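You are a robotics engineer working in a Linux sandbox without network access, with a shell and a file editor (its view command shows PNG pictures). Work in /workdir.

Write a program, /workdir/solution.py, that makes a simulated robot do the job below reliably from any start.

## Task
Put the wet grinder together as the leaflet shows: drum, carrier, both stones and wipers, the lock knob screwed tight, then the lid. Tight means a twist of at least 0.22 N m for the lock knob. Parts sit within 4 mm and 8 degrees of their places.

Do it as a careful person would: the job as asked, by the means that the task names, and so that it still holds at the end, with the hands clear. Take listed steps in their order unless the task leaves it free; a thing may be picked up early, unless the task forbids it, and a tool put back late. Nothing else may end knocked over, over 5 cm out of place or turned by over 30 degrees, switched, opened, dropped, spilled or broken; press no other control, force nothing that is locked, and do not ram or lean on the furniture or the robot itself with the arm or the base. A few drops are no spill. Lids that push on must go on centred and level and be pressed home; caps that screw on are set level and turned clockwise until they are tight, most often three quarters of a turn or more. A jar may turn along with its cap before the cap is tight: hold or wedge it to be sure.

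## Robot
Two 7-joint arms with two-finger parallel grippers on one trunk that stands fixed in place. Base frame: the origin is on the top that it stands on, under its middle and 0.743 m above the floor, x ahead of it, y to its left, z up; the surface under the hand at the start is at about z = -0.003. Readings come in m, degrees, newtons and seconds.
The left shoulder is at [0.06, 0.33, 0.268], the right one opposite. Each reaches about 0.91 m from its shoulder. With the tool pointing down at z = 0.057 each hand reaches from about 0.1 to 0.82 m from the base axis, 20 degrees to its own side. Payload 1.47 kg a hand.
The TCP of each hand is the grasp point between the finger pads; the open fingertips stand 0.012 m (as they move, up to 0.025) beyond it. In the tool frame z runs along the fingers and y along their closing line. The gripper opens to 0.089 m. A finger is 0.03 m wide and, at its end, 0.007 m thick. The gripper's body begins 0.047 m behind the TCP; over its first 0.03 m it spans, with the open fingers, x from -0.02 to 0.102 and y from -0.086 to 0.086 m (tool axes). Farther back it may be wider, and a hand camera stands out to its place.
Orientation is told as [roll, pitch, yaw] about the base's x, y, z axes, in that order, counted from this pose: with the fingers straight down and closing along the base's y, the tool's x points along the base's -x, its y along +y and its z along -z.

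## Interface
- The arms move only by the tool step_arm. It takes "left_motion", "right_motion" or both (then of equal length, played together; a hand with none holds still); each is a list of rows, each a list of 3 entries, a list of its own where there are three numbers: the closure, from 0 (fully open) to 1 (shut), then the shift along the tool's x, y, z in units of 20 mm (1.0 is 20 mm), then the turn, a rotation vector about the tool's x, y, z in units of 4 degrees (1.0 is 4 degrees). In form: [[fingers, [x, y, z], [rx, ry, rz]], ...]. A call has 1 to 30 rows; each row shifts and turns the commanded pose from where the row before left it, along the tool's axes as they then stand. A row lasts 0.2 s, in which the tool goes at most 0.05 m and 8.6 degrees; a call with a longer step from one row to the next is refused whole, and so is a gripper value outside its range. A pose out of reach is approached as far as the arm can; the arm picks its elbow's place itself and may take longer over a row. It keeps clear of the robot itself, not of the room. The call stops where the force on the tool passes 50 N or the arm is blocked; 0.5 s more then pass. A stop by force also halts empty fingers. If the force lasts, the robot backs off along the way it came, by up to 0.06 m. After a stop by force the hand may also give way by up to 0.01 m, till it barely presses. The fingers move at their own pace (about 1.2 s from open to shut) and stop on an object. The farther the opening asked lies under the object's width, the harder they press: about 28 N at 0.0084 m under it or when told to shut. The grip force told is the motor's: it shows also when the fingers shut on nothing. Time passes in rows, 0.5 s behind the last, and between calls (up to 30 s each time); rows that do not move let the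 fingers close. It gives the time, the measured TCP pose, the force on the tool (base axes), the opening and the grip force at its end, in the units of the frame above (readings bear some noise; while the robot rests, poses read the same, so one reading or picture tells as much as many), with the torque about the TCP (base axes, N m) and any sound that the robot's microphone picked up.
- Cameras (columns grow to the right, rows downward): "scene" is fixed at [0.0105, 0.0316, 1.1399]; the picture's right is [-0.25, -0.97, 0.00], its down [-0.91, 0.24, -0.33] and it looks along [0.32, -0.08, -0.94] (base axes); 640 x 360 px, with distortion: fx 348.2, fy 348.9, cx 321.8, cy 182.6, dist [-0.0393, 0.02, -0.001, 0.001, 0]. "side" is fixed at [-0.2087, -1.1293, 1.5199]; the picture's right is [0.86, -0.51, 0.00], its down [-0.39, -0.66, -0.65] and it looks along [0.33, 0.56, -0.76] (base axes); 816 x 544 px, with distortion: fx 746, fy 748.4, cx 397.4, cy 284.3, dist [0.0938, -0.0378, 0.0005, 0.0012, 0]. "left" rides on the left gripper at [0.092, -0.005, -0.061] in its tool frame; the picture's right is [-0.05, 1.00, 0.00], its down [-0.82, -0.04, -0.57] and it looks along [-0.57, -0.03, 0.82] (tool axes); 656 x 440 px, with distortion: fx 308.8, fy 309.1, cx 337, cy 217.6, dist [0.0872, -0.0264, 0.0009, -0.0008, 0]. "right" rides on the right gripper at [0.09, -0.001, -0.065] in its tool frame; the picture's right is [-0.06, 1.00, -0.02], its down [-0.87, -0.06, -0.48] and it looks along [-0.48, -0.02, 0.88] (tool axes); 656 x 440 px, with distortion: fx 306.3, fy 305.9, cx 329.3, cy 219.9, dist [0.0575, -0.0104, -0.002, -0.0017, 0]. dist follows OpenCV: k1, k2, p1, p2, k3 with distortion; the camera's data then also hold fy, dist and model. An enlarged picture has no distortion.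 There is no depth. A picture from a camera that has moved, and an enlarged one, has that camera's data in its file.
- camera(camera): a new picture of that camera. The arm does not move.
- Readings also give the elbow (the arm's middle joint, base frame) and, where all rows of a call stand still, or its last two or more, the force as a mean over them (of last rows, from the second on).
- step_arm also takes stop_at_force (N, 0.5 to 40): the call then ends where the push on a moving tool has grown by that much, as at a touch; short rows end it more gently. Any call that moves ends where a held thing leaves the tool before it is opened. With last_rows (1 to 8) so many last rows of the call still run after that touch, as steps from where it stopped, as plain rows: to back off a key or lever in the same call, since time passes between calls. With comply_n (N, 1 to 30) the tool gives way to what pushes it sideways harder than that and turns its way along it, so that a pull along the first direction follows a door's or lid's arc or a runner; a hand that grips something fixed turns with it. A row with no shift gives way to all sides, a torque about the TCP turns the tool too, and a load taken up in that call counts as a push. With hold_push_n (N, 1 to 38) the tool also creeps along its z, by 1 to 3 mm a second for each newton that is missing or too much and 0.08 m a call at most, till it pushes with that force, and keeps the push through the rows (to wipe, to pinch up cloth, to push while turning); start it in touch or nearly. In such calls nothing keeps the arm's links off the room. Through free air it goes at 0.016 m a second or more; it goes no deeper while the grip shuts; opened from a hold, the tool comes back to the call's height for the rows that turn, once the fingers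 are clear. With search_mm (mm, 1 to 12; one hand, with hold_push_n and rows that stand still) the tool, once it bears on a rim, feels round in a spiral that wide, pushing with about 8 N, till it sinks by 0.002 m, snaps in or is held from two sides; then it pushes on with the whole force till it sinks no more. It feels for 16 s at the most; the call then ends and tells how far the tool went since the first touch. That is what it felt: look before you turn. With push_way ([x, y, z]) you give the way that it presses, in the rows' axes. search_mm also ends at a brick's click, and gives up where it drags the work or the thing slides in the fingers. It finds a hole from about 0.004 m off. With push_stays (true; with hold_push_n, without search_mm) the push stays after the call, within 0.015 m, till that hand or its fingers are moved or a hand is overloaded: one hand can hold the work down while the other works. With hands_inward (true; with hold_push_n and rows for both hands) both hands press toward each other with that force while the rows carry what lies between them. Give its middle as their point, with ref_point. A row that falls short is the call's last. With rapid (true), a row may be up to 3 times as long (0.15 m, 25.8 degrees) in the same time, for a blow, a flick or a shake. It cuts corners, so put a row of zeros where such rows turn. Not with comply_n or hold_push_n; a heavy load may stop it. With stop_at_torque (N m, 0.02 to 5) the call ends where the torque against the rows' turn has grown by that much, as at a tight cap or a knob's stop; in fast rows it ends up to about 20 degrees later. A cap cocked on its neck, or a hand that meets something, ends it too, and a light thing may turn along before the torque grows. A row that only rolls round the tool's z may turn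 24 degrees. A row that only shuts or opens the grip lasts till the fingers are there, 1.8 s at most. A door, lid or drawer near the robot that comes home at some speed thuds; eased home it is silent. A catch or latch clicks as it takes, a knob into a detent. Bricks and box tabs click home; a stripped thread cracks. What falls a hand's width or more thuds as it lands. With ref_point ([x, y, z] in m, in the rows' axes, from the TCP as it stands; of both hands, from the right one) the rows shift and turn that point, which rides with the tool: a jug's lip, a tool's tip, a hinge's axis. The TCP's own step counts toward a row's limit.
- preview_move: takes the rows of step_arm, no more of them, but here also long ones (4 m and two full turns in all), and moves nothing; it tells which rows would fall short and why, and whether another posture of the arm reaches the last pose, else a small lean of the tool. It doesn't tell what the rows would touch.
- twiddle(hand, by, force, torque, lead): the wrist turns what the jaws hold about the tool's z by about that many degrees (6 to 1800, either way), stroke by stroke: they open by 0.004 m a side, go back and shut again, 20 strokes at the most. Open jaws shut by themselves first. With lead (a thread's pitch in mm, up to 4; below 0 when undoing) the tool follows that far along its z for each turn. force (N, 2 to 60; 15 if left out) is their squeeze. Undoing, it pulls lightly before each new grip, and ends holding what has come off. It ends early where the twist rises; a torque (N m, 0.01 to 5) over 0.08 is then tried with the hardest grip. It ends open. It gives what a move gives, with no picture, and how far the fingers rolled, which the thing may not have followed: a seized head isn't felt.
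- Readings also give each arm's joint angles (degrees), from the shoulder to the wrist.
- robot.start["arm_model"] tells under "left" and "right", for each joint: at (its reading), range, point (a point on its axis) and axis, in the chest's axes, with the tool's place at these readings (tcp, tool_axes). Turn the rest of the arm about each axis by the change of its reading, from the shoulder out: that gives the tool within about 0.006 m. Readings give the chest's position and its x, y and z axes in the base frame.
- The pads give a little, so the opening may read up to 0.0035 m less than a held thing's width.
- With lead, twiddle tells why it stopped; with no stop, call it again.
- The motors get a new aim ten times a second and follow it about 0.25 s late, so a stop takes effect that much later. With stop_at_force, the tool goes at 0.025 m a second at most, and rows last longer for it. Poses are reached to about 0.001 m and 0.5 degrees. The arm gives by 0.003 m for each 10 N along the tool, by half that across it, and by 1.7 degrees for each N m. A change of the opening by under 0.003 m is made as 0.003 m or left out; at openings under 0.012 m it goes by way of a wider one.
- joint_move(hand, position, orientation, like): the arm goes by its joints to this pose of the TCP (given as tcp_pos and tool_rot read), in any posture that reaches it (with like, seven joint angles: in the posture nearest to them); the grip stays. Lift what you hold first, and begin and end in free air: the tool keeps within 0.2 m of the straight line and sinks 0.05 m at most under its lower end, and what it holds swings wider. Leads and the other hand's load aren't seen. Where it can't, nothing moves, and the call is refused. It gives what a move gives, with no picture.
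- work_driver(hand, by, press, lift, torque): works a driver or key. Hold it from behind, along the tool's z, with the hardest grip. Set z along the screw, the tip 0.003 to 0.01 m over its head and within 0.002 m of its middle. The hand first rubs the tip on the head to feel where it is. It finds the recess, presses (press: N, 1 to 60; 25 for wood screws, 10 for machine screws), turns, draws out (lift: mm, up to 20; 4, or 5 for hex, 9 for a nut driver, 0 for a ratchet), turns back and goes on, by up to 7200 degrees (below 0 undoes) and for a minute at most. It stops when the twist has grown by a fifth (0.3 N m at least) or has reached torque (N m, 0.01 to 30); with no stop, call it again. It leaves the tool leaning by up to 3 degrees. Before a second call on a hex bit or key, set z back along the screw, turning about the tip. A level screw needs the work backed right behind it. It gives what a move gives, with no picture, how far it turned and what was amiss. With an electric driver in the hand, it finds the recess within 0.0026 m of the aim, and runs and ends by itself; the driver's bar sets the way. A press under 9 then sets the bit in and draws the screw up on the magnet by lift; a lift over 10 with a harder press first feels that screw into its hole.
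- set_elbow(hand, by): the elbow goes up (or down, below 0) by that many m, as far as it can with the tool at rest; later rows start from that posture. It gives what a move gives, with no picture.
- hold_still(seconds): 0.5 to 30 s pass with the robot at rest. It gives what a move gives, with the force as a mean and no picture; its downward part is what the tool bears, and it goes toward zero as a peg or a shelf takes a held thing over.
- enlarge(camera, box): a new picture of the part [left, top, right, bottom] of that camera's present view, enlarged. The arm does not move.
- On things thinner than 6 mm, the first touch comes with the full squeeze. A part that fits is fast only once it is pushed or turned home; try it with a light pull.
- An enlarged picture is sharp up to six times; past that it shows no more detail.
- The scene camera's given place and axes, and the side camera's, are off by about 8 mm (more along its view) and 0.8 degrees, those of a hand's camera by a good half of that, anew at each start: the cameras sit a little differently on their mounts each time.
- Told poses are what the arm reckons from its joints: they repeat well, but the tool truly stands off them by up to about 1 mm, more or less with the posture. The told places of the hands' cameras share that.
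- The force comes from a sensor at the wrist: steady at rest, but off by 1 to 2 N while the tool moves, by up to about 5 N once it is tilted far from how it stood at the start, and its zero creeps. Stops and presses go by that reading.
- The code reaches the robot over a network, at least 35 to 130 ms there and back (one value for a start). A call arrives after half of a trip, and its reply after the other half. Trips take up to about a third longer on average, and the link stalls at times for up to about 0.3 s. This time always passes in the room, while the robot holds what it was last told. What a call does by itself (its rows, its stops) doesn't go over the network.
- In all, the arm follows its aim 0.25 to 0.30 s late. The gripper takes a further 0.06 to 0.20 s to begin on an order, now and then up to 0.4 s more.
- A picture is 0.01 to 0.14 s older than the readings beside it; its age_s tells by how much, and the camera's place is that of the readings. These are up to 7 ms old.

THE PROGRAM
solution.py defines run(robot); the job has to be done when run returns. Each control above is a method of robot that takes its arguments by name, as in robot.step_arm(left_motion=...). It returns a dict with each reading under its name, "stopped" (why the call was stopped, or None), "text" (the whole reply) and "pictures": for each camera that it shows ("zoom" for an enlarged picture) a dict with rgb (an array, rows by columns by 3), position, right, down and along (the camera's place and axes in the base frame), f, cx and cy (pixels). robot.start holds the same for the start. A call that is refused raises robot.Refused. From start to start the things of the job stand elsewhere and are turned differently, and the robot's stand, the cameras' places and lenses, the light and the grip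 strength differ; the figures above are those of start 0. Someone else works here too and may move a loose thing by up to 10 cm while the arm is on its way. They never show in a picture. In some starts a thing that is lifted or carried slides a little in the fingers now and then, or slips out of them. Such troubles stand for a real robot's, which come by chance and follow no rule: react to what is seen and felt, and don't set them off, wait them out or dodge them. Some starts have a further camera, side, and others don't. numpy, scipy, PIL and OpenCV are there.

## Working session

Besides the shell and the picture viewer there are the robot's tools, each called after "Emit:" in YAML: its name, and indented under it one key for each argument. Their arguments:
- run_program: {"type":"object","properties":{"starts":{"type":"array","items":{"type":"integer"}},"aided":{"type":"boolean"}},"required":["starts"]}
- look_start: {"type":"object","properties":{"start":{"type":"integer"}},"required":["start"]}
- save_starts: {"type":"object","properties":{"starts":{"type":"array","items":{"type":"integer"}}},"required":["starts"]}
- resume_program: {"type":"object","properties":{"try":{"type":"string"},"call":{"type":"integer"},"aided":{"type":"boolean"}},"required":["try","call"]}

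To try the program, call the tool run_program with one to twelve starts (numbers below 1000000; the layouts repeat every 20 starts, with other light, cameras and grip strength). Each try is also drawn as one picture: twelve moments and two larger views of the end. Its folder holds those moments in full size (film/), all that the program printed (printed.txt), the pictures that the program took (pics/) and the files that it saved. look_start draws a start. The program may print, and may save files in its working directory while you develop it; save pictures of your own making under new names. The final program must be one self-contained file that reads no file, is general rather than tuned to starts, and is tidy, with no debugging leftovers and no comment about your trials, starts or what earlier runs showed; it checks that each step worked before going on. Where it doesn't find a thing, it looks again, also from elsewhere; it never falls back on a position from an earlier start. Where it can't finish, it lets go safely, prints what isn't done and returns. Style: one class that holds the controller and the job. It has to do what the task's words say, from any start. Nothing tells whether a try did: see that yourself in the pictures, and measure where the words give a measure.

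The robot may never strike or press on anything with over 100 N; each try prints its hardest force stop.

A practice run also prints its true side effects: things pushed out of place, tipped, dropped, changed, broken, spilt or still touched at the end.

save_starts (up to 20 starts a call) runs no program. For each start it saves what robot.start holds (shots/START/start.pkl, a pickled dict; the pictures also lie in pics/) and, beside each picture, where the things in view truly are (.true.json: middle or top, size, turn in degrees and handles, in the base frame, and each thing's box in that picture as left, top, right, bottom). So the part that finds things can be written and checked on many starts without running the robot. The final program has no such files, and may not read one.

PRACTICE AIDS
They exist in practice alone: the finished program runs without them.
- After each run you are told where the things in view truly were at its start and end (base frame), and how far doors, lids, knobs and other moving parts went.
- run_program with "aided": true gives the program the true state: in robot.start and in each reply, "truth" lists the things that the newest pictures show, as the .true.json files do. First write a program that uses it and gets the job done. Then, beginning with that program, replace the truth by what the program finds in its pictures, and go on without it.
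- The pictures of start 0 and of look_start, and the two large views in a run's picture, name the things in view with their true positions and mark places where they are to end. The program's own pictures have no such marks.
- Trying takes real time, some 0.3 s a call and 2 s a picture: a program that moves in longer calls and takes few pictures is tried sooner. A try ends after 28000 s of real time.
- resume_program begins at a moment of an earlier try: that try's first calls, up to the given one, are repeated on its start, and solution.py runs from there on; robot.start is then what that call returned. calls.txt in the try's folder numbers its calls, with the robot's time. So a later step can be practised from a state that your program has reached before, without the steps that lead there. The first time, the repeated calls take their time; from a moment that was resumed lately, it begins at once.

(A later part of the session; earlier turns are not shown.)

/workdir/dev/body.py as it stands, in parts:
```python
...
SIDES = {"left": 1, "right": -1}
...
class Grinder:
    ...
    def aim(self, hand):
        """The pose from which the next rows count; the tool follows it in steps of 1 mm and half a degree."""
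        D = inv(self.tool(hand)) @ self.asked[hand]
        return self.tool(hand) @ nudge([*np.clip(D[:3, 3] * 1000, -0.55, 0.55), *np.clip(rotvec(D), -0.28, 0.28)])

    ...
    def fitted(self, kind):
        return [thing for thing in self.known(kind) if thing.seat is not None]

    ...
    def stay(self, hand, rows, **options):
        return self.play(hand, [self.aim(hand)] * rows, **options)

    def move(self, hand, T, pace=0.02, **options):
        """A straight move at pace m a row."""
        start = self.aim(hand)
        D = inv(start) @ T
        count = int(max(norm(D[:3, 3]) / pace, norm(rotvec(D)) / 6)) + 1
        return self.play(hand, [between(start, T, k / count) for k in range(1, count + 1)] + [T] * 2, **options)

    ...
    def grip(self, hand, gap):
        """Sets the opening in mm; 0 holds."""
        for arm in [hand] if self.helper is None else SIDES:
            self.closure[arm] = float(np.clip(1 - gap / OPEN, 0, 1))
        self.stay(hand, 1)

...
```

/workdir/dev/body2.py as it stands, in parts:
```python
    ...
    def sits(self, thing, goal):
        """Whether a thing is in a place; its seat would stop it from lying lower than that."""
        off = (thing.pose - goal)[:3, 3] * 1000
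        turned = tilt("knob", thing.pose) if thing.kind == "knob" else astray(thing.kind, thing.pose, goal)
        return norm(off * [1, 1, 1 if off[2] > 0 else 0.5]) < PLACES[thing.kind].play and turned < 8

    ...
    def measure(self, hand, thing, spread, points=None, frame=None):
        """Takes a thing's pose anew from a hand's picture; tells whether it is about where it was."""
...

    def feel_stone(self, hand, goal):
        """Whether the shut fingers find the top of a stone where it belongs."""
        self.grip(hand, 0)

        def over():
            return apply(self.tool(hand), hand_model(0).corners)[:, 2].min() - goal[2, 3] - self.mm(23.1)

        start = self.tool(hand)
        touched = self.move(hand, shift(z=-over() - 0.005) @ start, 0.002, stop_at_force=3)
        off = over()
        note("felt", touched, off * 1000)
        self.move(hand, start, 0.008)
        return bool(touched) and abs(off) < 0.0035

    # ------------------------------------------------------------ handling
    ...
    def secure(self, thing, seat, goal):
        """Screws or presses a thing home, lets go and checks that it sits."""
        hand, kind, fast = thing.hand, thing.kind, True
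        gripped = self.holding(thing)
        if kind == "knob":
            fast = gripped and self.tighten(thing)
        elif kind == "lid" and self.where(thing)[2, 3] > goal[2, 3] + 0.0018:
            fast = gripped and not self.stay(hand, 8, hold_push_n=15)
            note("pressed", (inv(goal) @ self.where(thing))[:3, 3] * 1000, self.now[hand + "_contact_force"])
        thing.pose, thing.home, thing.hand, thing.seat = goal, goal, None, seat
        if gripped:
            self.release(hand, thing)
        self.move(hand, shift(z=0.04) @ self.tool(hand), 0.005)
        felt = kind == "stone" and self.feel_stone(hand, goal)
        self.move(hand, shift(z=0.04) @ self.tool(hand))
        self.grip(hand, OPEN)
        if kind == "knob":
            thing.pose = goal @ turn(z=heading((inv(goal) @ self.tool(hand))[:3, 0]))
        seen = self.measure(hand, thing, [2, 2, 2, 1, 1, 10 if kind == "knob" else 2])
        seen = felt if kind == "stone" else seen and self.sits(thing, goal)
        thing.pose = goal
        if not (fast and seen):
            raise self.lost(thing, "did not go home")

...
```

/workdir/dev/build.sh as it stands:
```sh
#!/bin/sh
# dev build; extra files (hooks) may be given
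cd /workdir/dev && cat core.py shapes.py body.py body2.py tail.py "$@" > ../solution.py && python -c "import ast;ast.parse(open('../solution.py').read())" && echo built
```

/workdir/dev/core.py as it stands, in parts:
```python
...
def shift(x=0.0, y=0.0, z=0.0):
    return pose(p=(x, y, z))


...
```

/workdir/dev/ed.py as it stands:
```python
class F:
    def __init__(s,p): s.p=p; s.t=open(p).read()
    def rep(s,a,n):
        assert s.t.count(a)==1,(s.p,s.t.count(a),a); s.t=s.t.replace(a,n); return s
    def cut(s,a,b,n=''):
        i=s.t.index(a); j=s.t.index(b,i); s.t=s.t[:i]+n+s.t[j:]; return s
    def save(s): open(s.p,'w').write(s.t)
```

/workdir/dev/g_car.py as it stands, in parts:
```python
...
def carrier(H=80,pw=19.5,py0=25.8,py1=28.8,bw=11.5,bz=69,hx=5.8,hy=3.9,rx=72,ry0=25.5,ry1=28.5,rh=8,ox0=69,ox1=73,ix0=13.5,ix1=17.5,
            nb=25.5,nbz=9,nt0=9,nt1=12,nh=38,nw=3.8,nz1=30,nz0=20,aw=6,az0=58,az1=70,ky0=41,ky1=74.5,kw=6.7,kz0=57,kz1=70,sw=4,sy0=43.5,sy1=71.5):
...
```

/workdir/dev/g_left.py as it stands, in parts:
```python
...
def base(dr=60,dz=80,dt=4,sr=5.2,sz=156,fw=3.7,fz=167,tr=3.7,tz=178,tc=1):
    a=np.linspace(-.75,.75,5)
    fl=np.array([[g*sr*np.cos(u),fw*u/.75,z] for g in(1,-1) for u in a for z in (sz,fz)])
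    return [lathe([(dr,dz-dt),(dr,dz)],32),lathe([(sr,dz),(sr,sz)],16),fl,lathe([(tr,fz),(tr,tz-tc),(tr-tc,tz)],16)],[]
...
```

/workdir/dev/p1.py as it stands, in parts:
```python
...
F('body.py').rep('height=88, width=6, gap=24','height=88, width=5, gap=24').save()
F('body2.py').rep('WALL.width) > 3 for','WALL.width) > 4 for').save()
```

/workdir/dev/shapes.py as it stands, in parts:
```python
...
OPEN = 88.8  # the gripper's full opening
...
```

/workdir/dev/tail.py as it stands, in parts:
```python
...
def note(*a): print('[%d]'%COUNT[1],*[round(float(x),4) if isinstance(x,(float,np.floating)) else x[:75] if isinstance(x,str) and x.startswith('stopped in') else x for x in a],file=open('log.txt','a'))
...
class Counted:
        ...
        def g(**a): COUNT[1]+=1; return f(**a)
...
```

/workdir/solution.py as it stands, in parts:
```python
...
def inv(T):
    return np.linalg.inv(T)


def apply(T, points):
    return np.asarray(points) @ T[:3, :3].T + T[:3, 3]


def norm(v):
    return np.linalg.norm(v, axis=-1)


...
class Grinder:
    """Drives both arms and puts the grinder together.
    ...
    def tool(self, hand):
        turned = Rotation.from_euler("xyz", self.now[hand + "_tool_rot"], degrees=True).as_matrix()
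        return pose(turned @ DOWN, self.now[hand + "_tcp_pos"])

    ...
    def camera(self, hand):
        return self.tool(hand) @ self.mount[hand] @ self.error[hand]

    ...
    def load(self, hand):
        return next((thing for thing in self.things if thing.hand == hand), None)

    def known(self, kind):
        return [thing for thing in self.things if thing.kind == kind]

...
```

```bash
cd /workdir; python - <<'EOF'
import numpy as np
# base(x,y,turn) drum carrier(+turn) stone stone wiper wiper lid knob, table-side z of base middle
D={710:[(396,-164,-114),(342,-142,126),(342,-141,127,-112),(324,-184,106),(360,-97,106),(287,-119,129),(397,-163,129),(343,-142,197),(342,-141,179)],
711:[(430,12,-90),(369,12,134),(369,12,135,-89),(368,-36,114),(367,57,114),(431,12,138),(306,11,138),(369,12,210),(368,12,191)],
712:[(364,-135,-81),(298,-146,136),(299,-146,137,-81),(306,-196,114),(291,-96,114),(232,-156,140),(365,-136,140),(299,-146,217),(299,-146,196)],
713:[(387,-196,-98),(325,-187,129),(325,-186,130,-98),(318,-235,109),(331,-137,108),(261,-177,133),(388,-195,133),(324,-186,207),(324,-187,187)],
714:[(394,84,-79),(337,74,119),(338,73,120,-78),(328,116,100),(345,31,100),(281,61,122),(395,85,122),(338,74,189),(337,73,172)],
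715:[(456,-56,-123),(407,-24,119),(408,-23,120,-124),(434,17,100),(381,-61,100),(457,-57,123),(358,10,123),(408,-24,191),(407,-24,173)],
716:[(428,42,-87),(369,40,122),(370,39,123,-89),(370,84,103),(372,-9,103),(311,37,125),(429,40,125),(370,40,194),(370,39,176)],
717:[(466,95,-114),(409,120,132),(409,121,133,66),(429,166,111),(389,74,111),(468,94,136),(351,147,136),(410,121,210),(409,121,190)],
718:[(345,106,-105),(284,123,132),(284,122,133,75),(297,169,111),(271,71,111),(221,139,135),(346,106,135),(284,122,209),(284,123,190)],
719:[(417,-237,-88),(362,-239,125),(361,-239,125,-87),(363,-285,105),(358,-196,105),(302,-241,128),(419,-236,128),(361,-238,195),(360,-239,177)]}
for k,(b,d,c,s1,s2,w1,w2,l,n) in D.items():
    s=np.hypot(w1[0]-w2[0],w1[1]-w2[1])/116.6; a=np.radians(b[2]); X=np.array([np.cos(a),np.sin(a),0]); Y=np.array([-X[1],X[0],0]); Z=np.array([0,0,1])
    o=np.array([b[0],b[1],d[2]])-55.7*s*Y
    e=lambda p,*g:min(np.linalg.norm(np.array(p[:3])-o-s*q) for q in g)
    r=[e(d,0*Z),e(c,Z),*[e(p,44.4*X-19.2*Z,-44.4*X-19.2*Z) for p in(s1,s2)],*[e(p,58.3*Y+3.2*Z,-58.3*Y+3.2*Z) for p in(w1,w2)],e(l,70.3*Z),e(n,52.3*Z)]
    print(k,'s %.2f'%s,np.round(r,1),'carrier turn',(c[3]-b[2]+90)%180-90)
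EOF
cmp solution.py dev/final_v5.py && echo "solution.py is the validated file"
```

```text
710 s 1.02 [2.5 2.3 2.7 3.9 3.8 2.5 1.7 2.3] carrier turn 2
711 s 1.07 [1.3 1.3 2.4 4.2 1.9 2.1 1.4 2.5] carrier turn 1
712 s 1.15 [2.7 1.8 2.6 2.2 2.2 2.5 1.8 1.8] carrier turn 0
713 s 1.10 [1.4 2.  2.1 3.  2.4 2.4 2.8 2.4] carrier turn 0
714 s 1.00 [2.5 1.4 3.1 3.1 1.8 1.6 1.5 2.5] carrier turn 1
715 s 1.03 [1.4 1.9 3.9 3.2 1.5 2.5 0.9 1.5] carrier turn -1
716 s 1.01 [2.9 1.7 0.8 3.8 2.1 2.7 2.1 2. ] carrier turn -2
717 s 1.10 [0.9 1.4 1.6 1.7 0.8 1.1 1.2 1.5] carrier turn 0
718 s 1.11 [1.7 1.4 1.2 3.8 2.  2.  1.6 1.7] carrier turn 0
719 s 1.00 [0.9 1.  1.7 2.3 0.6 1.1 1.1 1.2] carrier turn 1
solution.py is the validated file
```

View /workdir/runs/072_start718/film.png

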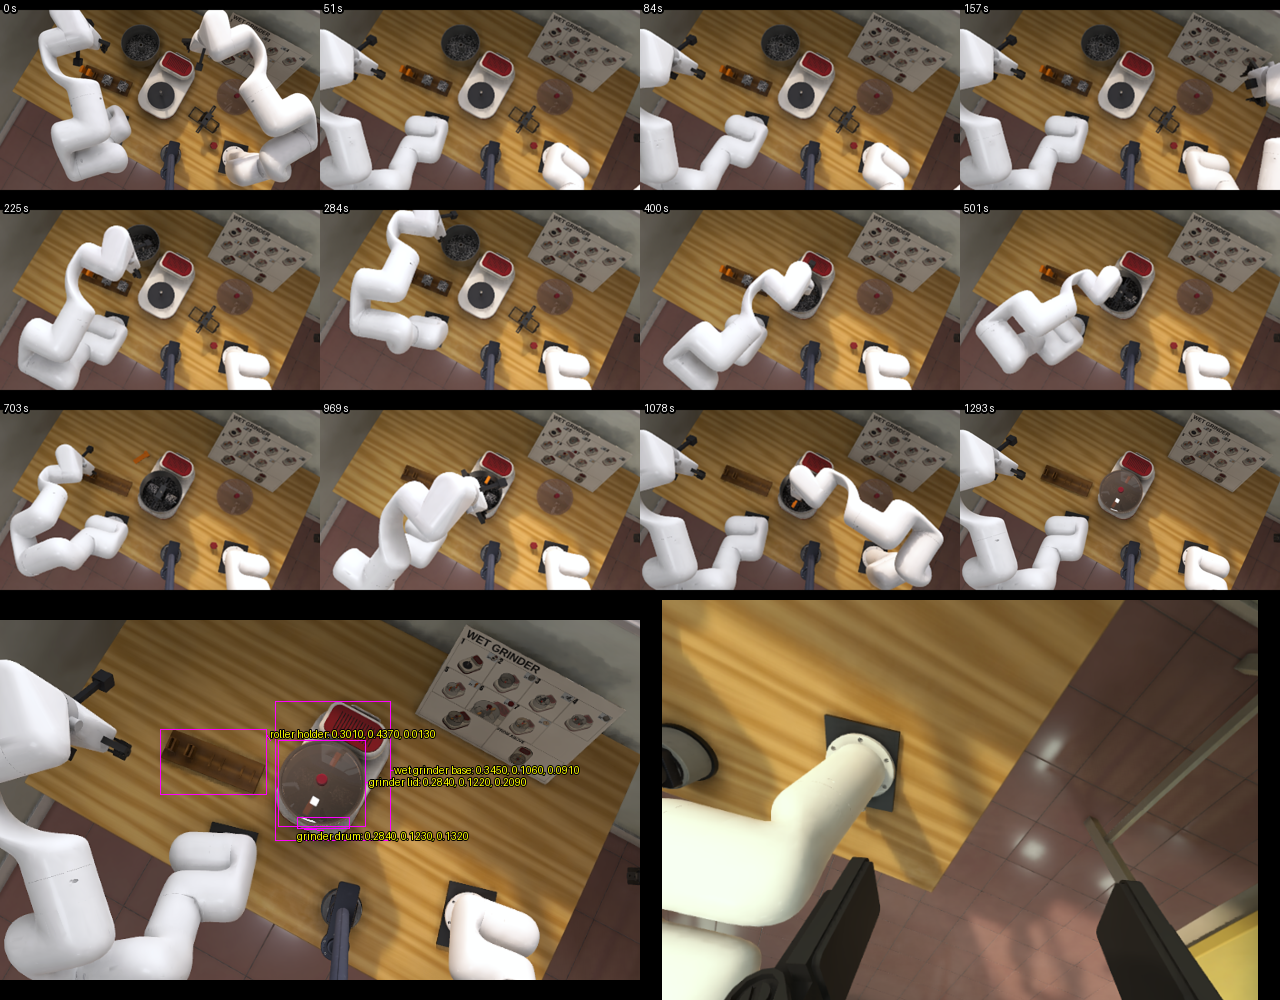

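```bash
cd /workdir; python - <<'EOF'
import numpy as np
D={710:[-114,(342,-141,127,-112),(324,-184,106),(360,-97,106),(287,-119,129),(397,-163,129),(342,-141,179)],
711:[-90,(369,12,135,-89),(368,-36,114),(367,57,114),(431,12,138),(306,11,138),(368,12,191)],
712:[-81,(299,-146,137,-81),(306,-196,114),(291,-96,114),(232,-156,140),(365,-136,140),(299,-146,196)],
713:[-98,(325,-186,130,-98),(318,-235,109),(331,-137,108),(261,-177,133),(388,-195,133),(324,-187,187)],
714:[-79,(338,73,120,-78),(328,116,100),(345,31,100),(281,61,122),(395,85,122),(337,73,172)],
715:[-123,(408,-23,120,-124),(434,17,100),(381,-61,100),(457,-57,123),(358,10,123),(407,-24,173)],
716:[-87,(370,39,123,-89),(370,84,103),(372,-9,103),(311,37,125),(429,40,125),(370,39,176)],
717:[-114,(409,121,133,66),(429,166,111),(389,74,111),(468,94,136),(351,147,136),(409,121,190)],
718:[-105,(284,122,133,75),(297,169,111),(271,71,111),(221,139,135),(346,106,135),(284,123,190)],
719:[-88,(361,-239,125,-87),(363,-285,105),(358,-196,105),(302,-241,128),(419,-236,128),(360,-239,177)]}
for k,(b,c,s1,s2,w1,w2,n) in D.items():
    s=np.hypot(w1[0]-w2[0],w1[1]-w2[1])/116.6; out=[]
    for o,a in ((c,c[3]),(n,b)):
        z=[(complex(*p[:2])-complex(*o[:2]))*np.exp(-1j*np.radians(a)) for p in (s1,s2)]
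        z=[q*np.sign(q.real)-44.4*s for q in z]
        out.append(' '.join('(%+.1f,%+.1f)=%.1f'%(q.real,q.imag,abs(q)) for q in z))
    print(k,'vs carrier',out[0],'| vs shaft',out[1])
EOF
cd runs; grep -h -E "lowered stone" 071_*/log.txt 070_*/log.txt | sed 's/stopped in row [0-9]* ([a-z]* hand): the force on the tool changed by as much as [a-z ]*/STOP /' | cut -c1-62
```

```text
710 vs carrier (+1.5,-0.6)=1.6 (+2.4,-0.2)=2.4 | vs shaft (+1.5,+1.0)=1.8 (+2.4,+1.5)=2.8
711 vs carrier (+0.4,-1.8)=1.9 (-2.6,+1.2)=2.8 | vs shaft (+0.4,-0.0)=0.4 (-2.6,+1.0)=2.8
712 vs carrier (-0.7,-0.9)=1.2 (-0.6,+0.1)=0.6 | vs shaft (-0.7,-0.9)=1.2 (-0.6,+0.1)=0.6
713 vs carrier (+0.7,-0.1)=0.7 (+0.5,+0.9)=1.0 | vs shaft (-0.5,+0.7)=0.9 (+1.6,+0.0)=1.6
714 vs carrier (-0.2,+0.8)=0.9 (-1.8,-1.9)=2.6 | vs shaft (-0.4,+0.6)=0.8 (-1.6,-0.2)=1.6
715 vs carrier (+2.2,+0.8)=2.3 (+1.1,-1.1)=1.6 | vs shaft (+3.6,-0.3)=3.6 (-0.3,-1.7)=1.7
716 vs carrier (+0.0,-0.8)=0.8 (+3.1,+1.2)=3.3 | vs shaft (-0.0,-2.4)=2.4 (+3.1,-0.5)=3.1
717 vs carrier (+0.3,+0.0)=0.3 (+2.2,+0.8)=2.3 | vs shaft (+0.3,+0.0)=0.3 (+2.2,+0.8)=2.3
718 vs carrier (-0.5,-0.4)=0.6 (+3.4,+0.6)=3.5 | vs shaft (-1.4,-0.7)=1.6 (+4.4,+0.9)=4.5
719 vs carrier (+1.4,-0.4)=1.5 (-1.5,+0.7)=1.7 | vs shaft (+1.5,+1.4)=2.0 (-1.5,+0.5)=1.6
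[304] lowered stone 0.0 None [ 0.16 -0.16  0.54] [-0.2, 0.3, -
[331] lowered stone 0.011 None [ 0.19 -0.15 10.75] [-0.5, 0.2,
[187] lowered stone 0.011 None [-0.9   0.01 11.26] [0.3, -0.3,
[215] lowered stone 0.011 None [-0.02 -0.62 11.07] [0.4, -0.7,
[202] lowered stone 0.012 None [-0.23  0.18 11.94] [-0.4, 0.0,
[228] lowered stone 0.009 None [-0.01 -0.52  8.96] [0.4, 0.0, 
[303] lowered stone 0.015 None [ 0.29  0.29 15.32] [0.7, -0.2,
[329] lowered stone 0.014 None [ 0.17 -0.02 14.2 ] [0.6, -0.6,
[204] lowered stone 0.01 None [ 0.14  0.08 10.07] [0.0, -0.1, 
[230] lowered stone 0.0 STOP [-0.18  0.    2.74] [-0.3, 0.6, -
[380] lowered stone 0.0 None [ 0.57 -0.26  0.4 ] [0.5, 0.8, -0
[406] lowered stone 0.006 None [-0.16  0.28  5.79] [-0.3, 0.4,
[292] lowered stone 0.015 None [-0.22 -0.22 15.39] [-0.3, 0.1,
[318] lowered stone 0.016 None [ 0.18  0.04 16.06] [-0.2, 0.1,
[211] lowered stone 0.012 None [-0.22 -0.15 12.18] [-0.3, -0.7
[240] lowered stone 0.0 None [0.28 0.26 2.87] [-1.5, 1.3, 4.6]
[196] lowered stone 0.011 None [-0.27 -0.06 10.85] [-0.2, 0.1,
[223] lowered stone 0.007 None [0.12 0.05 6.7 ] [-0.1, -0.2, -
[191] lowered stone 0.008 None [-0.   -0.28  7.47] [-0.1, -0.3
[217] lowered stone 0.007 None [0.08 0.05 7.64] [0.4, -0.3, -3
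[198] lowered stone 0.006 None [ 0.07 -0.19  5.9 ] [0.2, 0.1, 
[224] lowered stone 0.006 None [0.4  0.69 6.3 ] [0.1, 0.0, -2.
[194] lowered stone 0.011 None [-0.18  0.29 10.77] [-0.1, 0.1,
[220] lowered stone 0.005 None [0.12 0.39 4.7 ] [-0.3, 0.0, -2
[191] lowered stone 0.011 None [-0.44 -0.2  11.11] [-0.1, 0.1,
[217] lowered stone 0.011 None [-0.2  -0.8  11.24] [-0.2, -0.5
[206] lowered stone 0.013 None [-0.1  -0.29 12.54] [0.2, 0.0, 
[235] lowered stone 0.012 None [-0.02 -0.18 11.28] [-0.2, -1.0
```

```bash
cd /workdir/dev; python - <<'EOF'
import json,glob
f=glob.glob('/workdir/shots/0/pics/*scene*.true.json')[0]; d=json.load(open(f)); print(str(d)[:420])
EOF
cat > hook_st.py <<'EOF'

def where_stones(g,tag,hand):
    r=g.robot.camera(camera=hand); L=r.get('truth') or []
    if isinstance(L,dict): L=[x for v in L.values() for x in (v if isinstance(v,list) else [v])]
    B=inv(g.known('base')[0].pose); out=[]
    for x in L:
        n=str(x.get('name',x.get('thing','')))
        if 'stone' in n or 'carrier' in n:
            p=apply(B,np.array(x['middle']))*1000
            if norm(p[:2])<70:
                if 'stone' in n: n='S+' if p[0]>0 else 'S-'; p[0]-=np.sign(p[0])*44.4*g.scale
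                out.append('%s(%.1f %.1f %.1f)'%(n[-7:],*p))
    note('TRUE',tag,*(out or [str(L)[:200]]))
_rel,_feel,_sec=Grinder.release,Grinder.feel_stone,Grinder.secure
def release(g,hand,thing):
    if thing.kind=='stone': where_stones(g,'held',hand); note('TRUE lean',(inv(g.known('base')[0].pose)@g.tool(hand))[:3,2])
    _rel(g,hand,thing)
    if thing.kind=='stone': where_stones(g,'released',hand)
def feel(g,hand,goal):
    where_stones(g,'risen',hand); r=_feel(g,hand,goal); where_stones(g,'felt',hand); return r
def secure(g,thing,seat,goal):
    hand=thing.hand; _sec(g,thing,seat,goal)
    if thing.kind in('wiper','knob'): where_stones(g,'after '+thing.kind,hand)
Grinder.release,Grinder.feel_stone,Grinder.secure=release,feel,secure
ORDER=ORDER[:-1]
EOF
./build.sh hook_st.py
```

```text
{'time_s': 0.0, 'things': [{'name': 'wet grinder base', 'centre': [0.37, -0.07, 0.086], 'size': [0.198, 0.312, 0.178], 'yaw': -80.0, 'tilt': 0, 'foot_top_z': [-0.003, 0.175], 'box': [286, 137, 365, 235]}, {'name': 'grinder drum', 'centre': [0.46, 0.227, 0.05], 'size': [0.179, 0.179, 0.106], 'yaw': -60.0, 'tilt': 0, 'foot_top_z': [-0.003, 0.103], 'box': [197, 160, 259, 210]}, {'name': 'roller carrier', 'centre': [0.28
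built
```

```bash
cd /workdir/dev; sed -i "s/x\['middle'\]/x['centre']/; s/    if isinstance(L,dict): .*/    if isinstance(L,dict): L=L['things']/" hook_st.py; ./build.sh hook_st.py
```

```text
built
```

Emit:
run_program:
  starts: [718,716,711,715]
  aided: true

```text
start 718: the program ran to its end; ended at 981 s after 406 calls; force stops 0; side effects: none; picture: runs/073_start718/film.png
truly, at the start (base frame, m): wet grinder base middle [0.345, 0.106, 0.091], turned -105.0 degrees; grinder drum middle [0.517, 0.29, 0.052], turned -98.0 degrees; roller carrier middle [0.22, -0.13, 0.037], turned -111.0 degrees; roller stone middle [0.299, 0.424, 0.03], turned 172.0 degrees; roller stone middle [0.287, 0.335, 0.031], turned -12.0 degrees; batter wiper middle [0.316, 0.551, 0.051], turned 82.0 degrees; batter wiper middle [0.307, 0.512, 0.051], turned 82.0 degrees; grinder lid middle [0.384, -0.268, 0.018], turned -114.0 degrees; lock knob middle [0.098, -0.209, 0.005], turned -142.0 degrees; roller holder middle [0.301, 0.437, 0.013], turned -98.0 degrees; wet grinder leaflet middle [0.605, -0.296, 0.122], turned -105.0 degrees
truly, at the end (base frame, m): wet grinder base middle [0.345, 0.106, 0.091], turned -105.0 degrees; grinder drum middle [0.284, 0.123, 0.132], turned -113.0 degrees; roller carrier middle [0.284, 0.124, 0.133], turned 76.0 degrees; roller stone middle [0.274, 0.078, 0.111], turned 76.0 degrees; roller stone middle [0.297, 0.172, 0.111], turned -104.0 degrees; batter wiper middle [0.222, 0.139, 0.135], turned 75.0 degrees; batter wiper middle [0.346, 0.107, 0.135], turned 76.0 degrees; grinder lid middle [0.384, -0.268, 0.018], turned -114.0 degrees; lock knob middle [0.284, 0.123, 0.19], turned -53.0 degrees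; roller holder middle [0.301, 0.436, 0.013], turned -98.0 degrees
Trying again: the stone slipped out of the fingers
The grinder is assembled.

start 716: the program ran to its end; ended at 875 s after 338 calls; force stops 0; side effects: none; picture: runs/073_start716/film.png
truly, at the start (base frame, m): wet grinder base middle [0.428, 0.042, 0.085], turned -87.0 degrees; grinder drum middle [0.557, 0.284, 0.048], turned -106.0 degrees; roller carrier middle [0.305, -0.201, 0.035], turned -84.0 degrees; roller stone middle [0.262, 0.331, 0.029], turned -162.0 degrees; roller stone middle [0.286, 0.251, 0.029], turned -149.0 degrees; batter wiper middle [0.187, 0.443, 0.048], turned 108.0 degrees; batter wiper middle [0.194, 0.402, 0.048], turned 103.0 degrees; grinder lid middle [0.487, -0.255, 0.017], turned -69.0 degrees; lock knob middle [0.307, -0.354, 0.005], turned -84.0 degrees; roller holder middle [0.245, 0.336, 0.013], turned -64.0 degrees; wet grinder leaflet middle [0.719, -0.195, 0.119], turned -87.0 degrees
truly, at the end (base frame, m): wet grinder base middle [0.428, 0.042, 0.085], turned -87.0 degrees; grinder drum middle [0.371, 0.038, 0.122], turned -104.0 degrees; roller carrier middle [0.37, 0.04, 0.123], turned -86.0 degrees; roller stone middle [0.367, 0.085, 0.103], turned 94.0 degrees; roller stone middle [0.373, -0.005, 0.103], turned 93.0 degrees; batter wiper middle [0.311, 0.036, 0.125], turned 93.0 degrees; batter wiper middle [0.429, 0.043, 0.125], turned 94.0 degrees; grinder lid middle [0.487, -0.255, 0.017], turned -69.0 degrees; lock knob middle [0.37, 0.039, 0.176], turned -134.0 degrees; roller holder middle [0.245, 0.335, 0.013], turned -64.0 degrees
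The grinder is assembled.

start 711: the program ran to its end; ended at 885 s after 359 calls; force stops 0; side effects: none; picture: runs/073_start711/film.png
truly, at the start (base frame, m): wet grinder base middle [0.43, 0.012, 0.095], turned -90.0 degrees; grinder drum middle [0.539, 0.278, 0.056], turned -90.0 degrees; roller carrier middle [0.269, -0.214, 0.042], turned -91.0 degrees; roller stone middle [0.383, 0.288, 0.036], turned 179.0 degrees; roller stone middle [0.382, 0.2, 0.036], turned 179.0 degrees; batter wiper middle [0.4, 0.396, 0.056], turned 73.0 degrees; batter wiper middle [0.385, 0.36, 0.056], turned 89.0 degrees; grinder lid middle [0.425, -0.357, 0.024], turned -93.0 degrees; lock knob middle [0.186, -0.332, 0.011], turned -89.0 degrees; roller holder middle [0.384, 0.3, 0.019], turned -91.0 degrees; wet grinder leaflet middle [0.655, -0.402, 0.135], turned -103.0 degrees
truly, at the end (base frame, m): wet grinder base middle [0.43, 0.012, 0.095], turned -90.0 degrees; grinder drum middle [0.368, 0.011, 0.134], turned -120.0 degrees; roller carrier middle [0.368, 0.011, 0.135], turned -91.0 degrees; roller stone middle [0.366, -0.036, 0.114], turned 89.0 degrees; roller stone middle [0.369, 0.06, 0.114], turned 89.0 degrees; batter wiper middle [0.431, 0.01, 0.138], turned 87.0 degrees; batter wiper middle [0.305, 0.013, 0.138], turned 89.0 degrees; grinder lid middle [0.425, -0.357, 0.024], turned -93.0 degrees; lock knob middle [0.368, 0.012, 0.191], turned 56.0 degrees
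The grinder is assembled.

start 715: the program ran to its end; ended at 877 s after 339 calls; force stops 0; side effects: none; picture: runs/073_start715/film.png
truly, at the start (base frame, m): wet grinder base middle [0.456, -0.056, 0.082], turned -123.0 degrees; grinder drum middle [0.565, 0.253, 0.045], turned -111.0 degrees; roller carrier middle [0.29, -0.277, 0.032], turned -105.0 degrees; roller stone middle [0.363, 0.273, 0.026], turned 172.0 degrees; roller stone middle [0.367, 0.189, 0.026], turned -180.0 degrees; batter wiper middle [0.363, 0.406, 0.045], turned 104.0 degrees; batter wiper middle [0.357, 0.354, 0.045], turned 95.0 degrees; grinder lid middle [0.46, -0.415, 0.014], turned -92.0 degrees; lock knob middle [0.251, -0.393, 0.002], turned -95.0 degrees; roller holder middle [0.363, 0.285, 0.01], turned -93.0 degrees
truly, at the end (base frame, m): wet grinder base middle [0.456, -0.056, 0.082], turned -123.0 degrees; grinder drum middle [0.407, -0.024, 0.119], turned -86.0 degrees; roller carrier middle [0.408, -0.023, 0.12], turned -124.0 degrees; roller stone middle [0.434, 0.017, 0.1], turned 56.0 degrees; roller stone middle [0.382, -0.061, 0.1], turned 56.0 degrees; batter wiper middle [0.358, 0.01, 0.123], turned 56.0 degrees; batter wiper middle [0.457, -0.056, 0.123], turned 56.0 degrees; grinder lid middle [0.46, -0.415, 0.014], turned -92.0 degrees; lock knob middle [0.407, -0.024, 0.173], turned 138.0 degrees
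The grinder is assembled.
```

```bash
cd /workdir; cp dev/final_v5.py solution.py; cd runs; grep -E "TRUE" 073_*/log.txt | sed 's/073_start//; s/.log.txt:.[0-9]*. TRUE//; s/carrier/C/' | cut -c1-110
```

```text
711 held C(0.1 -0.0 134.9) S-(0.0 -0.1 127.9)
711 lean [ 0.01  0.   -1.  ]
711 released C(0.1 -0.0 134.9) S-(0.0 -0.1 113.9)
711 risen C(0.1 -0.0 134.9) S-(0.0 -0.1 113.9)
711 felt C(0.1 -0.0 134.9) S-(0.0 -0.1 113.9)
711 held C(0.1 -0.0 134.9) S+(0.2 0.1 117.9) S-(0.0 -0.1 113.9)
711 lean [ 0.16  0.   -0.99]
711 released C(0.1 -0.0 134.9) S+(0.2 -0.9 113.9) S-(0.0 -0.1 113.9)
711 risen C(0.1 -0.0 134.9) S+(0.2 -0.9 113.9) S-(0.0 -0.1 113.9)
711 felt C(0.1 -0.0 134.9) S+(0.2 -0.9 113.9) S-(0.0 -0.1 113.9)
711 after wiper C(0.1 2.0 135.9) S+(0.2 2.1 113.9) S-(-0.0 4.9 113.9)
711 after wiper C(1.1 -1.0 134.9) S+(0.2 -2.9 113.9) S-(0.0 -0.1 113.9)
711 after knob C(1.2 -0.5 134.9) S+(0.3 -2.4 113.9) S-(0.2 0.4 113.9)
715 held C(-1.0 1.0 128.4) S-(-0.5 0.1 120.4)
715 lean [-0.02 -0.   -1.  ]
715 released C(-0.5 0.2 128.4) S-(-3.3 0.6 108.4)
715 risen C(-0.5 0.2 128.4) S-(-3.3 0.6 108.4)
715 felt C(-0.5 0.2 128.4) S-(-3.3 0.6 108.4)
715 held C(-0.5 0.2 128.4) S-(-3.3 0.6 108.4) S+(-0.5 0.3 121.4)
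715 lean [ 0. -0. -1.]
715 released C(-0.5 0.2 128.4) S-(-3.3 0.6 108.4) S+(-0.8 -1.1 108.4)
715 risen C(-0.5 0.2 128.4) S-(-3.3 0.6 108.4) S+(-0.8 -1.1 108.4)
715 felt C(-0.5 0.2 128.4) S-(-3.3 0.6 108.4) S+(-0.8 -1.1 108.4)
715 after wiper C(-0.8 2.4 129.4) S-(-3.8 5.1 108.4) S+(-0.5 3.9 108.4)
715 after wiper C(-0.8 2.4 129.4) S-(-3.8 5.1 108.4) S+(-0.5 3.9 108.4)
715 after knob C(-0.6 0.9 128.4) S-(-2.9 0.5 108.4) S+(-0.1 0.2 108.4)
716 held C(-1.0 -0.2 129.0) S+(-0.3 0.6 121.0)
716 lean [ 0.02  0.   -1.  ]
716 released C(-1.0 -0.2 129.0) S+(-1.4 -0.3 109.0)
716 risen C(-1.0 -0.2 129.0) S+(-1.4 -0.3 109.0)
716 felt C(-1.0 -0.2 129.0) S+(-1.3 0.7 109.0)
716 held C(-1.0 -0.2 129.0) S-(-0.7 0.0 115.0) S+(-1.3 0.7 109.0)
716 lean [-0.13  0.   -0.99]
716 released C(0.0 0.8 129.0) S-(-0.6 2.0 109.0) S+(-1.3 0.7 109.0)
716 risen C(-1.0 0.8 129.0) S-(-0.6 2.0 109.0) S+(-1.3 0.7 109.0)
716 felt C(0.0 0.8 129.0) S-(-0.5 3.0 109.0) S+(-1.3 0.7 109.0)
716 after wiper C(0.1 1.8 129.0) S-(-0.5 3.0 109.0) S+(-2.2 3.7 109.0)
716 after wiper C(-0.0 -0.2 129.0) S-(-0.7 -1.0 109.0) S+(-1.3 0.7 109.0)
716 after knob C(-1.4 -0.8 129.0) S-(-1.1 -1.7 109.0) S+(-1.7 -0.0 109.0)
718 held C(0.3 0.6 138.7) S+(-0.1 0.5 131.7)
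718 lean [-0.  0. -1.]
718 released C(-0.9 1.3 138.7) S+(-3.8 2.6 116.7)
718 risen C(-0.9 1.3 138.7) S+(-3.8 2.6 116.7)
718 felt C(-0.9 1.3 138.7) S+(-3.8 2.6 116.7)
718 held C(-0.9 1.3 138.7) S+(-3.8 2.6 116.7) S-(-1.2 0.2 121.7)
718 lean [-0.08  0.   -1.  ]
718 released C(-0.9 1.3 138.7) S+(-3.8 2.6 116.7) S-(-2.4 0.9 116.7)
718 risen C(-0.9 1.3 138.7) S+(-3.8 2.6 116.7) S-(-2.4 0.9 116.7)
718 felt C(-0.9 1.3 138.7) S+(-3.8 2.6 116.7) S-(-2.4 0.9 116.7)
718 after wiper C(-0.9 1.3 138.7) S+(-3.8 2.6 116.7) S-(-2.4 0.9 116.7)
718 after wiper C(-0.9 1.3 138.7) S+(-3.8 2.6 116.7) S-(-2.4 0.9 116.7)
718 after knob C(-0.5 0.3 138.7) S+(-2.6 2.8 116.7) S-(-1.0 0.1 116.7)
```

```bash
cd /workdir/runs; for r in 711 715 716 718; do grep -A1 "TRUE felt" 073_start$r/log.txt | grep "measure" | sed "s/^/$r /" | cut -c1-100; done; grep -h -A1 "] felt T" 071_*/log.txt | grep measure | awk '{printf "%s ",$6}'; echo; grep -E "install stone|lowered stone" 073_start715/log.txt 073_start718/log.txt | cut -c1-60; python -c "
import cv2,numpy as np,re
L=[]
for r in (715,718):
    t=open(f'073_start{r}/log.txt').read()
    v=re.findall(r'TRUE felt.*\n\S+ (v\d+) measure',t)[0]; L.append(cv2.resize(cv2.imread(f'073_start{r}/{v}_measure_stone.jpg'),(492,330)))
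cv2.imwrite('/workdir/dev/m.png',np.hstack(L))"
```

```text
711 [222] v023 measure stone share 0.97 [-0.17 -0.75  0.93 -0.19  0.05 -0.01]
711 [252] v028 measure stone share 0.91 [-0.68  0.4   0.63 -0.15 -0.09  0.1 ]
715 [224] v023 measure stone share 0.96 [ 1.18  2.47  0.89 -0.08 -0.07 -0.02]
715 [257] v028 measure stone share 0.94 [-0.98  0.4   0.63 -0.18  0.12  0.16]
716 [221] v023 measure stone share 0.96 [ 0.39  0.89  1.09 -0.35 -0.07 -0.01]
716 [251] v028 measure stone share 0.90 [ 2.46  0.03  0.53 -0.07 -0.06 -0.17]
718 [266] v029 measure stone share 0.95 [ 3.18  2.86  1.22 -0.34  0.14  1.14]
718 [296] v034 measure stone share 0.98 [ 0.93  0.78  0.54 -0.33  0.02 -0.08]

073_start715/log.txt:[191] == install stone try 1 cpu 30
073_start715/log.txt:[212] lowered stone 0.012 None [-0.36  
073_start715/log.txt:[224] == install stone try 1 cpu 35
073_start715/log.txt:[245] lowered stone 0.013 None [-0.3   
073_start718/log.txt:[184] == install stone try 1 cpu 31
073_start718/log.txt:[236] == install stone try 2 cpu 37
073_start718/log.txt:[254] lowered stone 0.016 None [-0.12  
073_start718/log.txt:[266] == install stone try 1 cpu 41
073_start718/log.txt:[284] lowered stone 0.005 None [ 0.34 -
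```

View /workdir/dev/m.png

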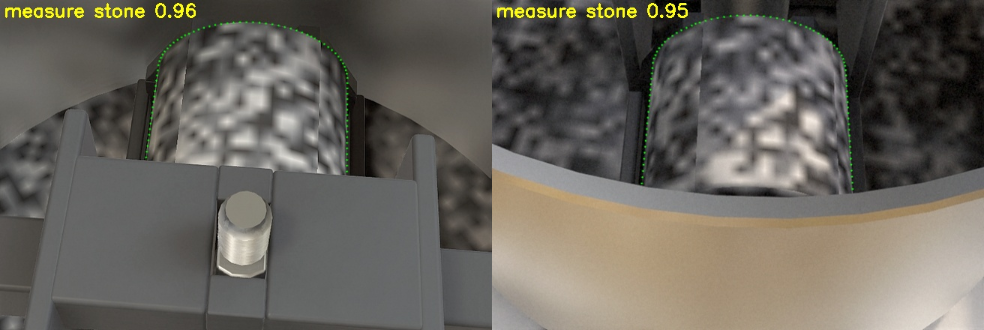

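```bash
cd /workdir/dev; cp body.py body_v6.py; cp body2.py body2_v6.py; cat > e1.py <<'EOF'
from ed import F
F('body2.py').rep('''    def feel_stone(self, hand, goal):
        """Whether the shut fingers find the top of a stone where it belongs."""
''','''    def feel_stone(self, hand, goal, slide=0):
        """Whether the shut fingers find the top of a stone where it belongs; they may then slide it along its axle."""
''').rep('''        off = over()
        note("felt", touched, off * 1000)
        self.move(hand, start, 0.008)
        return bool(touched) and abs(off) < 0.0035
''','''        found = bool(touched) and abs(over()) < 0.0035
        note("felt", touched, over() * 1000)
        if found and slide:
            push = {"hold_push_n": 6, "push_way": list(-start[2, :3])}
            self.stay(hand, 3, **push)
            self.move(hand, shift(*goal[:3, 0] * slide) @ self.aim(hand), 0.0005, **push)
            note("slid", slide * 1000, self.now[hand + "_contact_force"])
        self.move(hand, start, 0.008)
        return found

    def centre_stone(self, hand, stone, goal):
        """Slides a seated stone back to the middle of its notches if it was seen to one side."""
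        for _ in range(3):
            off = (inv(goal) @ stone.pose)[0, 3]
            note("stone off", off * 1000)
            if abs(off) < 0.0015 or not self.feel_stone(hand, goal, -off):
                break
            self.grip(hand, OPEN)
            stone.pose = goal
            self.measure(hand, stone, [2, 2, 2, 1, 1, 2])
''').rep('''        seen = felt if kind == "stone" else seen and self.sits(thing, goal)
''','''        seen = felt if kind == "stone" else seen and self.sits(thing, goal)
        if felt:
            self.centre_stone(hand, thing, goal)
''').save()
EOF
python e1.py; sed -i 's/^def feel(g,hand,goal):/def feel(g,hand,goal,slide=0):/; s/r=_feel(g,hand,goal)/r=_feel(g,hand,goal,slide)/' hook_st.py; cat > hook_st2.py <<'EOF'

def setup(g):
    stone=g.fitted('stone')[-1]; goal=stone.pose; hand=min(SIDES,key=lambda h:norm((g.tool(h)-goal)[:3,3]))
    g.measure(hand,stone,[2,2,2,1,1,2]); g.centre_stone(hand,stone,goal); g.run=lambda:None
EOF
python resume.py 073_start715 224 hook_st.py hook_st2.py
```

```text
built
```

Emit:
resume_program:
  try: "073_start715"
  call: 224
  aided: true

```text
start 715: the program ran to its end; ended at 528 s after 33 calls; force stops 0; side effects: none; picture: runs/074_start715/film.png
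truly, at the start (base frame, m): wet grinder base middle [0.456, -0.056, 0.082], turned -123.0 degrees; grinder drum middle [0.565, 0.253, 0.045], turned -111.0 degrees; roller carrier middle [0.29, -0.277, 0.032], turned -105.0 degrees; roller stone middle [0.363, 0.273, 0.026], turned 172.0 degrees; roller stone middle [0.367, 0.189, 0.026], turned -180.0 degrees; batter wiper middle [0.363, 0.406, 0.045], turned 104.0 degrees; batter wiper middle [0.357, 0.354, 0.045], turned 95.0 degrees; grinder lid middle [0.46, -0.415, 0.014], turned -92.0 degrees; lock knob middle [0.251, -0.393, 0.002], turned -95.0 degrees; roller holder middle [0.363, 0.285, 0.01], turned -93.0 degrees
truly, at the end (base frame, m): wet grinder base middle [0.456, -0.056, 0.082], turned -123.0 degrees; grinder drum middle [0.407, -0.024, 0.119], turned -86.0 degrees; roller carrier middle [0.407, -0.023, 0.12], turned -124.0 degrees; roller stone middle [0.433, 0.016, 0.1], turned 56.0 degrees; roller stone middle [0.367, 0.189, 0.026], turned -180.0 degrees; batter wiper middle [0.363, 0.406, 0.045], turned 104.0 degrees; batter wiper middle [0.357, 0.354, 0.045], turned 95.0 degrees; grinder lid middle [0.46, -0.415, 0.014], turned -92.0 degrees; lock knob middle [0.251, -0.393, 0.002], turned -95.0 degrees; roller holder middle [0.363, 0.285, 0.01], turned -93.0 degrees
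```

```bash
cd /workdir; cp dev/final_v5.py solution.py; sed 's/stopped in row [0-9]* ([a-z]* hand): the force on the tool changed by as much as [a-z ]*/STOP /' runs/074_start715/log.txt | cut -c1-120
```

```text
[226] v000 measure stone share 0.95 [ 1.42  2.26  0.98 -0.12 -0.06 -0.01]
[226] stone off 2.6621
[227] TRUE risen carrier(-0.5 0.2 128.4) S-(-3.3 0.6 108.4)
[230] felt STOP 0.1256
[232] slid -2.6621 [1.2, 2.1, 7.0]
[234] TRUE felt carrier(-0.5 0.2 128.4) S-(-3.3 0.6 108.4)
[236] v001 measure stone share 0.99 [ 1.14  2.08  0.77 -0.2   0.08  0.03]
[236] stone off 2.3604
[237] TRUE risen carrier(-0.5 0.2 128.4) S-(-3.3 0.6 108.4)
[240] felt STOP -0.0624
[242] slid -2.3604 [0.9, 1.8, 5.3]
[244] TRUE felt carrier(-0.5 0.2 128.4) S-(-2.4 1.2 108.4)
[246] v002 measure stone share 0.99 [ 0.68  1.68  0.85 -0.21  0.09  0.22]
[246] stone off 1.771
[247] TRUE risen carrier(-0.5 0.2 128.4) S-(-2.4 1.2 108.4)
[249] felt STOP -0.0624
[251] slid -1.771 [0.6, 1.6, 6.9]
[253] TRUE felt carrier(-0.5 0.2 128.4) S-(-1.9 0.3 108.4)
[255] v003 measure stone share 0.99 [ 0.46  1.34  0.94 -0.14  0.02  0.2 ]
[255] real 51.1104 cpu 1.1127
```

```bash
cd /workdir/dev; cat > e1.py <<'EOF'
from ed import F
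F('body2.py').rep('''            note("slid", slide * 1000, self.now''','''            note("slid", slide * 1000, goal[:3, 0] @ (self.tool(hand) - start)[:3, 3] * 1000, self.now''').rep('''self.feel_stone(hand, goal, -off):''','''self.feel_stone(hand, goal, -off - np.sign(off) * 0.0015):''').rep('''if it was seen to one side."""''','''if it was seen to one side; the hand gives a little."""''').save()
EOF
python e1.py; python resume.py 073_start715 224 hook_st.py hook_st2.py
```

```text
built
```

Emit:
resume_program:
  try: "073_start715"
  call: 224
  aided: true

```text
start 715: the program ran to its end; ended at 494 s after 14 calls; force stops 0; side effects: none; picture: runs/075_start715/film.png
truly, at the start (base frame, m): wet grinder base middle [0.456, -0.056, 0.082], turned -123.0 degrees; grinder drum middle [0.565, 0.253, 0.045], turned -111.0 degrees; roller carrier middle [0.29, -0.277, 0.032], turned -105.0 degrees; roller stone middle [0.363, 0.273, 0.026], turned 172.0 degrees; roller stone middle [0.367, 0.189, 0.026], turned -180.0 degrees; batter wiper middle [0.363, 0.406, 0.045], turned 104.0 degrees; batter wiper middle [0.357, 0.354, 0.045], turned 95.0 degrees; grinder lid middle [0.46, -0.415, 0.014], turned -92.0 degrees; lock knob middle [0.251, -0.393, 0.002], turned -95.0 degrees; roller holder middle [0.363, 0.285, 0.01], turned -93.0 degrees
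truly, at the end (base frame, m): wet grinder base middle [0.456, -0.056, 0.082], turned -123.0 degrees; grinder drum middle [0.407, -0.024, 0.119], turned -86.0 degrees; roller carrier middle [0.407, -0.023, 0.12], turned -124.0 degrees; roller stone middle [0.433, 0.016, 0.1], turned 56.0 degrees; roller stone middle [0.367, 0.189, 0.026], turned -180.0 degrees; batter wiper middle [0.363, 0.406, 0.045], turned 104.0 degrees; batter wiper middle [0.357, 0.354, 0.045], turned 95.0 degrees; grinder lid middle [0.46, -0.415, 0.014], turned -92.0 degrees; lock knob middle [0.251, -0.393, 0.002], turned -95.0 degrees; roller holder middle [0.363, 0.285, 0.01], turned -93.0 degrees
```

```bash
cd /workdir; grep -E "off|slid|TRUE felt|measure" runs/075_start715/log.txt | cut -c1-100; cd dev; python resume.py 073_start718 266 hook_st.py hook_st2.py
```

```text
[226] v000 measure stone share 0.93 [ 1.11  2.37  0.85 -0.2   0.03 -0.02]
[226] stone off 2.5883
[232] slid -4.0883 -2.0008 [1.1, 3.4, 6.9]
[234] TRUE felt carrier(-0.5 0.2 128.4) S-(-1.9 0.3 108.4)
[236] v001 measure stone share 0.92 [ 0.69  0.97  0.64 -0.3   0.19  0.13]
[236] stone off 1.1906
built
```

Emit:
resume_program:
  try: "073_start718"
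  call: 266
  aided: true

```text
start 718: the program ran to its end; ended at 579 s after 14 calls; force stops 0; side effects: none; picture: runs/076_start718/film.png
truly, at the start (base frame, m): wet grinder base middle [0.345, 0.106, 0.091], turned -105.0 degrees; grinder drum middle [0.517, 0.29, 0.052], turned -98.0 degrees; roller carrier middle [0.22, -0.13, 0.037], turned -111.0 degrees; roller stone middle [0.299, 0.424, 0.03], turned 172.0 degrees; roller stone middle [0.287, 0.335, 0.031], turned -12.0 degrees; batter wiper middle [0.316, 0.551, 0.051], turned 82.0 degrees; batter wiper middle [0.307, 0.512, 0.051], turned 82.0 degrees; grinder lid middle [0.384, -0.268, 0.018], turned -114.0 degrees; lock knob middle [0.098, -0.209, 0.005], turned -142.0 degrees; roller holder middle [0.301, 0.437, 0.013], turned -98.0 degrees; wet grinder leaflet middle [0.605, -0.296, 0.122], turned -105.0 degrees
truly, at the end (base frame, m): wet grinder base middle [0.345, 0.106, 0.091], turned -105.0 degrees; grinder drum middle [0.284, 0.123, 0.132], turned -113.0 degrees; roller carrier middle [0.284, 0.124, 0.133], turned 77.0 degrees; roller stone middle [0.274, 0.075, 0.111], turned 77.0 degrees; roller stone middle [0.279, 0.334, 0.032], turned -23.0 degrees; batter wiper middle [0.316, 0.551, 0.051], turned 82.0 degrees; batter wiper middle [0.307, 0.512, 0.051], turned 82.0 degrees; grinder lid middle [0.384, -0.268, 0.018], turned -114.0 degrees; lock knob middle [0.098, -0.209, 0.005], turned -142.0 degrees; roller holder middle [0.301, 0.436, 0.013], turned -98.0 degrees
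```

```bash
cd /workdir; cp dev/final_v5.py solution.py; grep -E "off|slid|TRUE felt|measure" runs/076_start718/log.txt | cut -c1-100
```

```text
[268] v000 measure stone share 0.95 [ 2.89  2.8   1.31 -0.29  0.11  1.2 ]
[268] stone off 3.4655
[274] slid -4.9655 -4.7627 [1.0, 2.1, 4.3]
[276] TRUE felt carrier(-1.6 0.1 138.7) S+(-0.9 3.4 116.7)
[278] v001 measure stone share 0.98 [ 2.24  0.33  0.96 -0.24  0.05  1.67]
[278] stone off 0.9103
```

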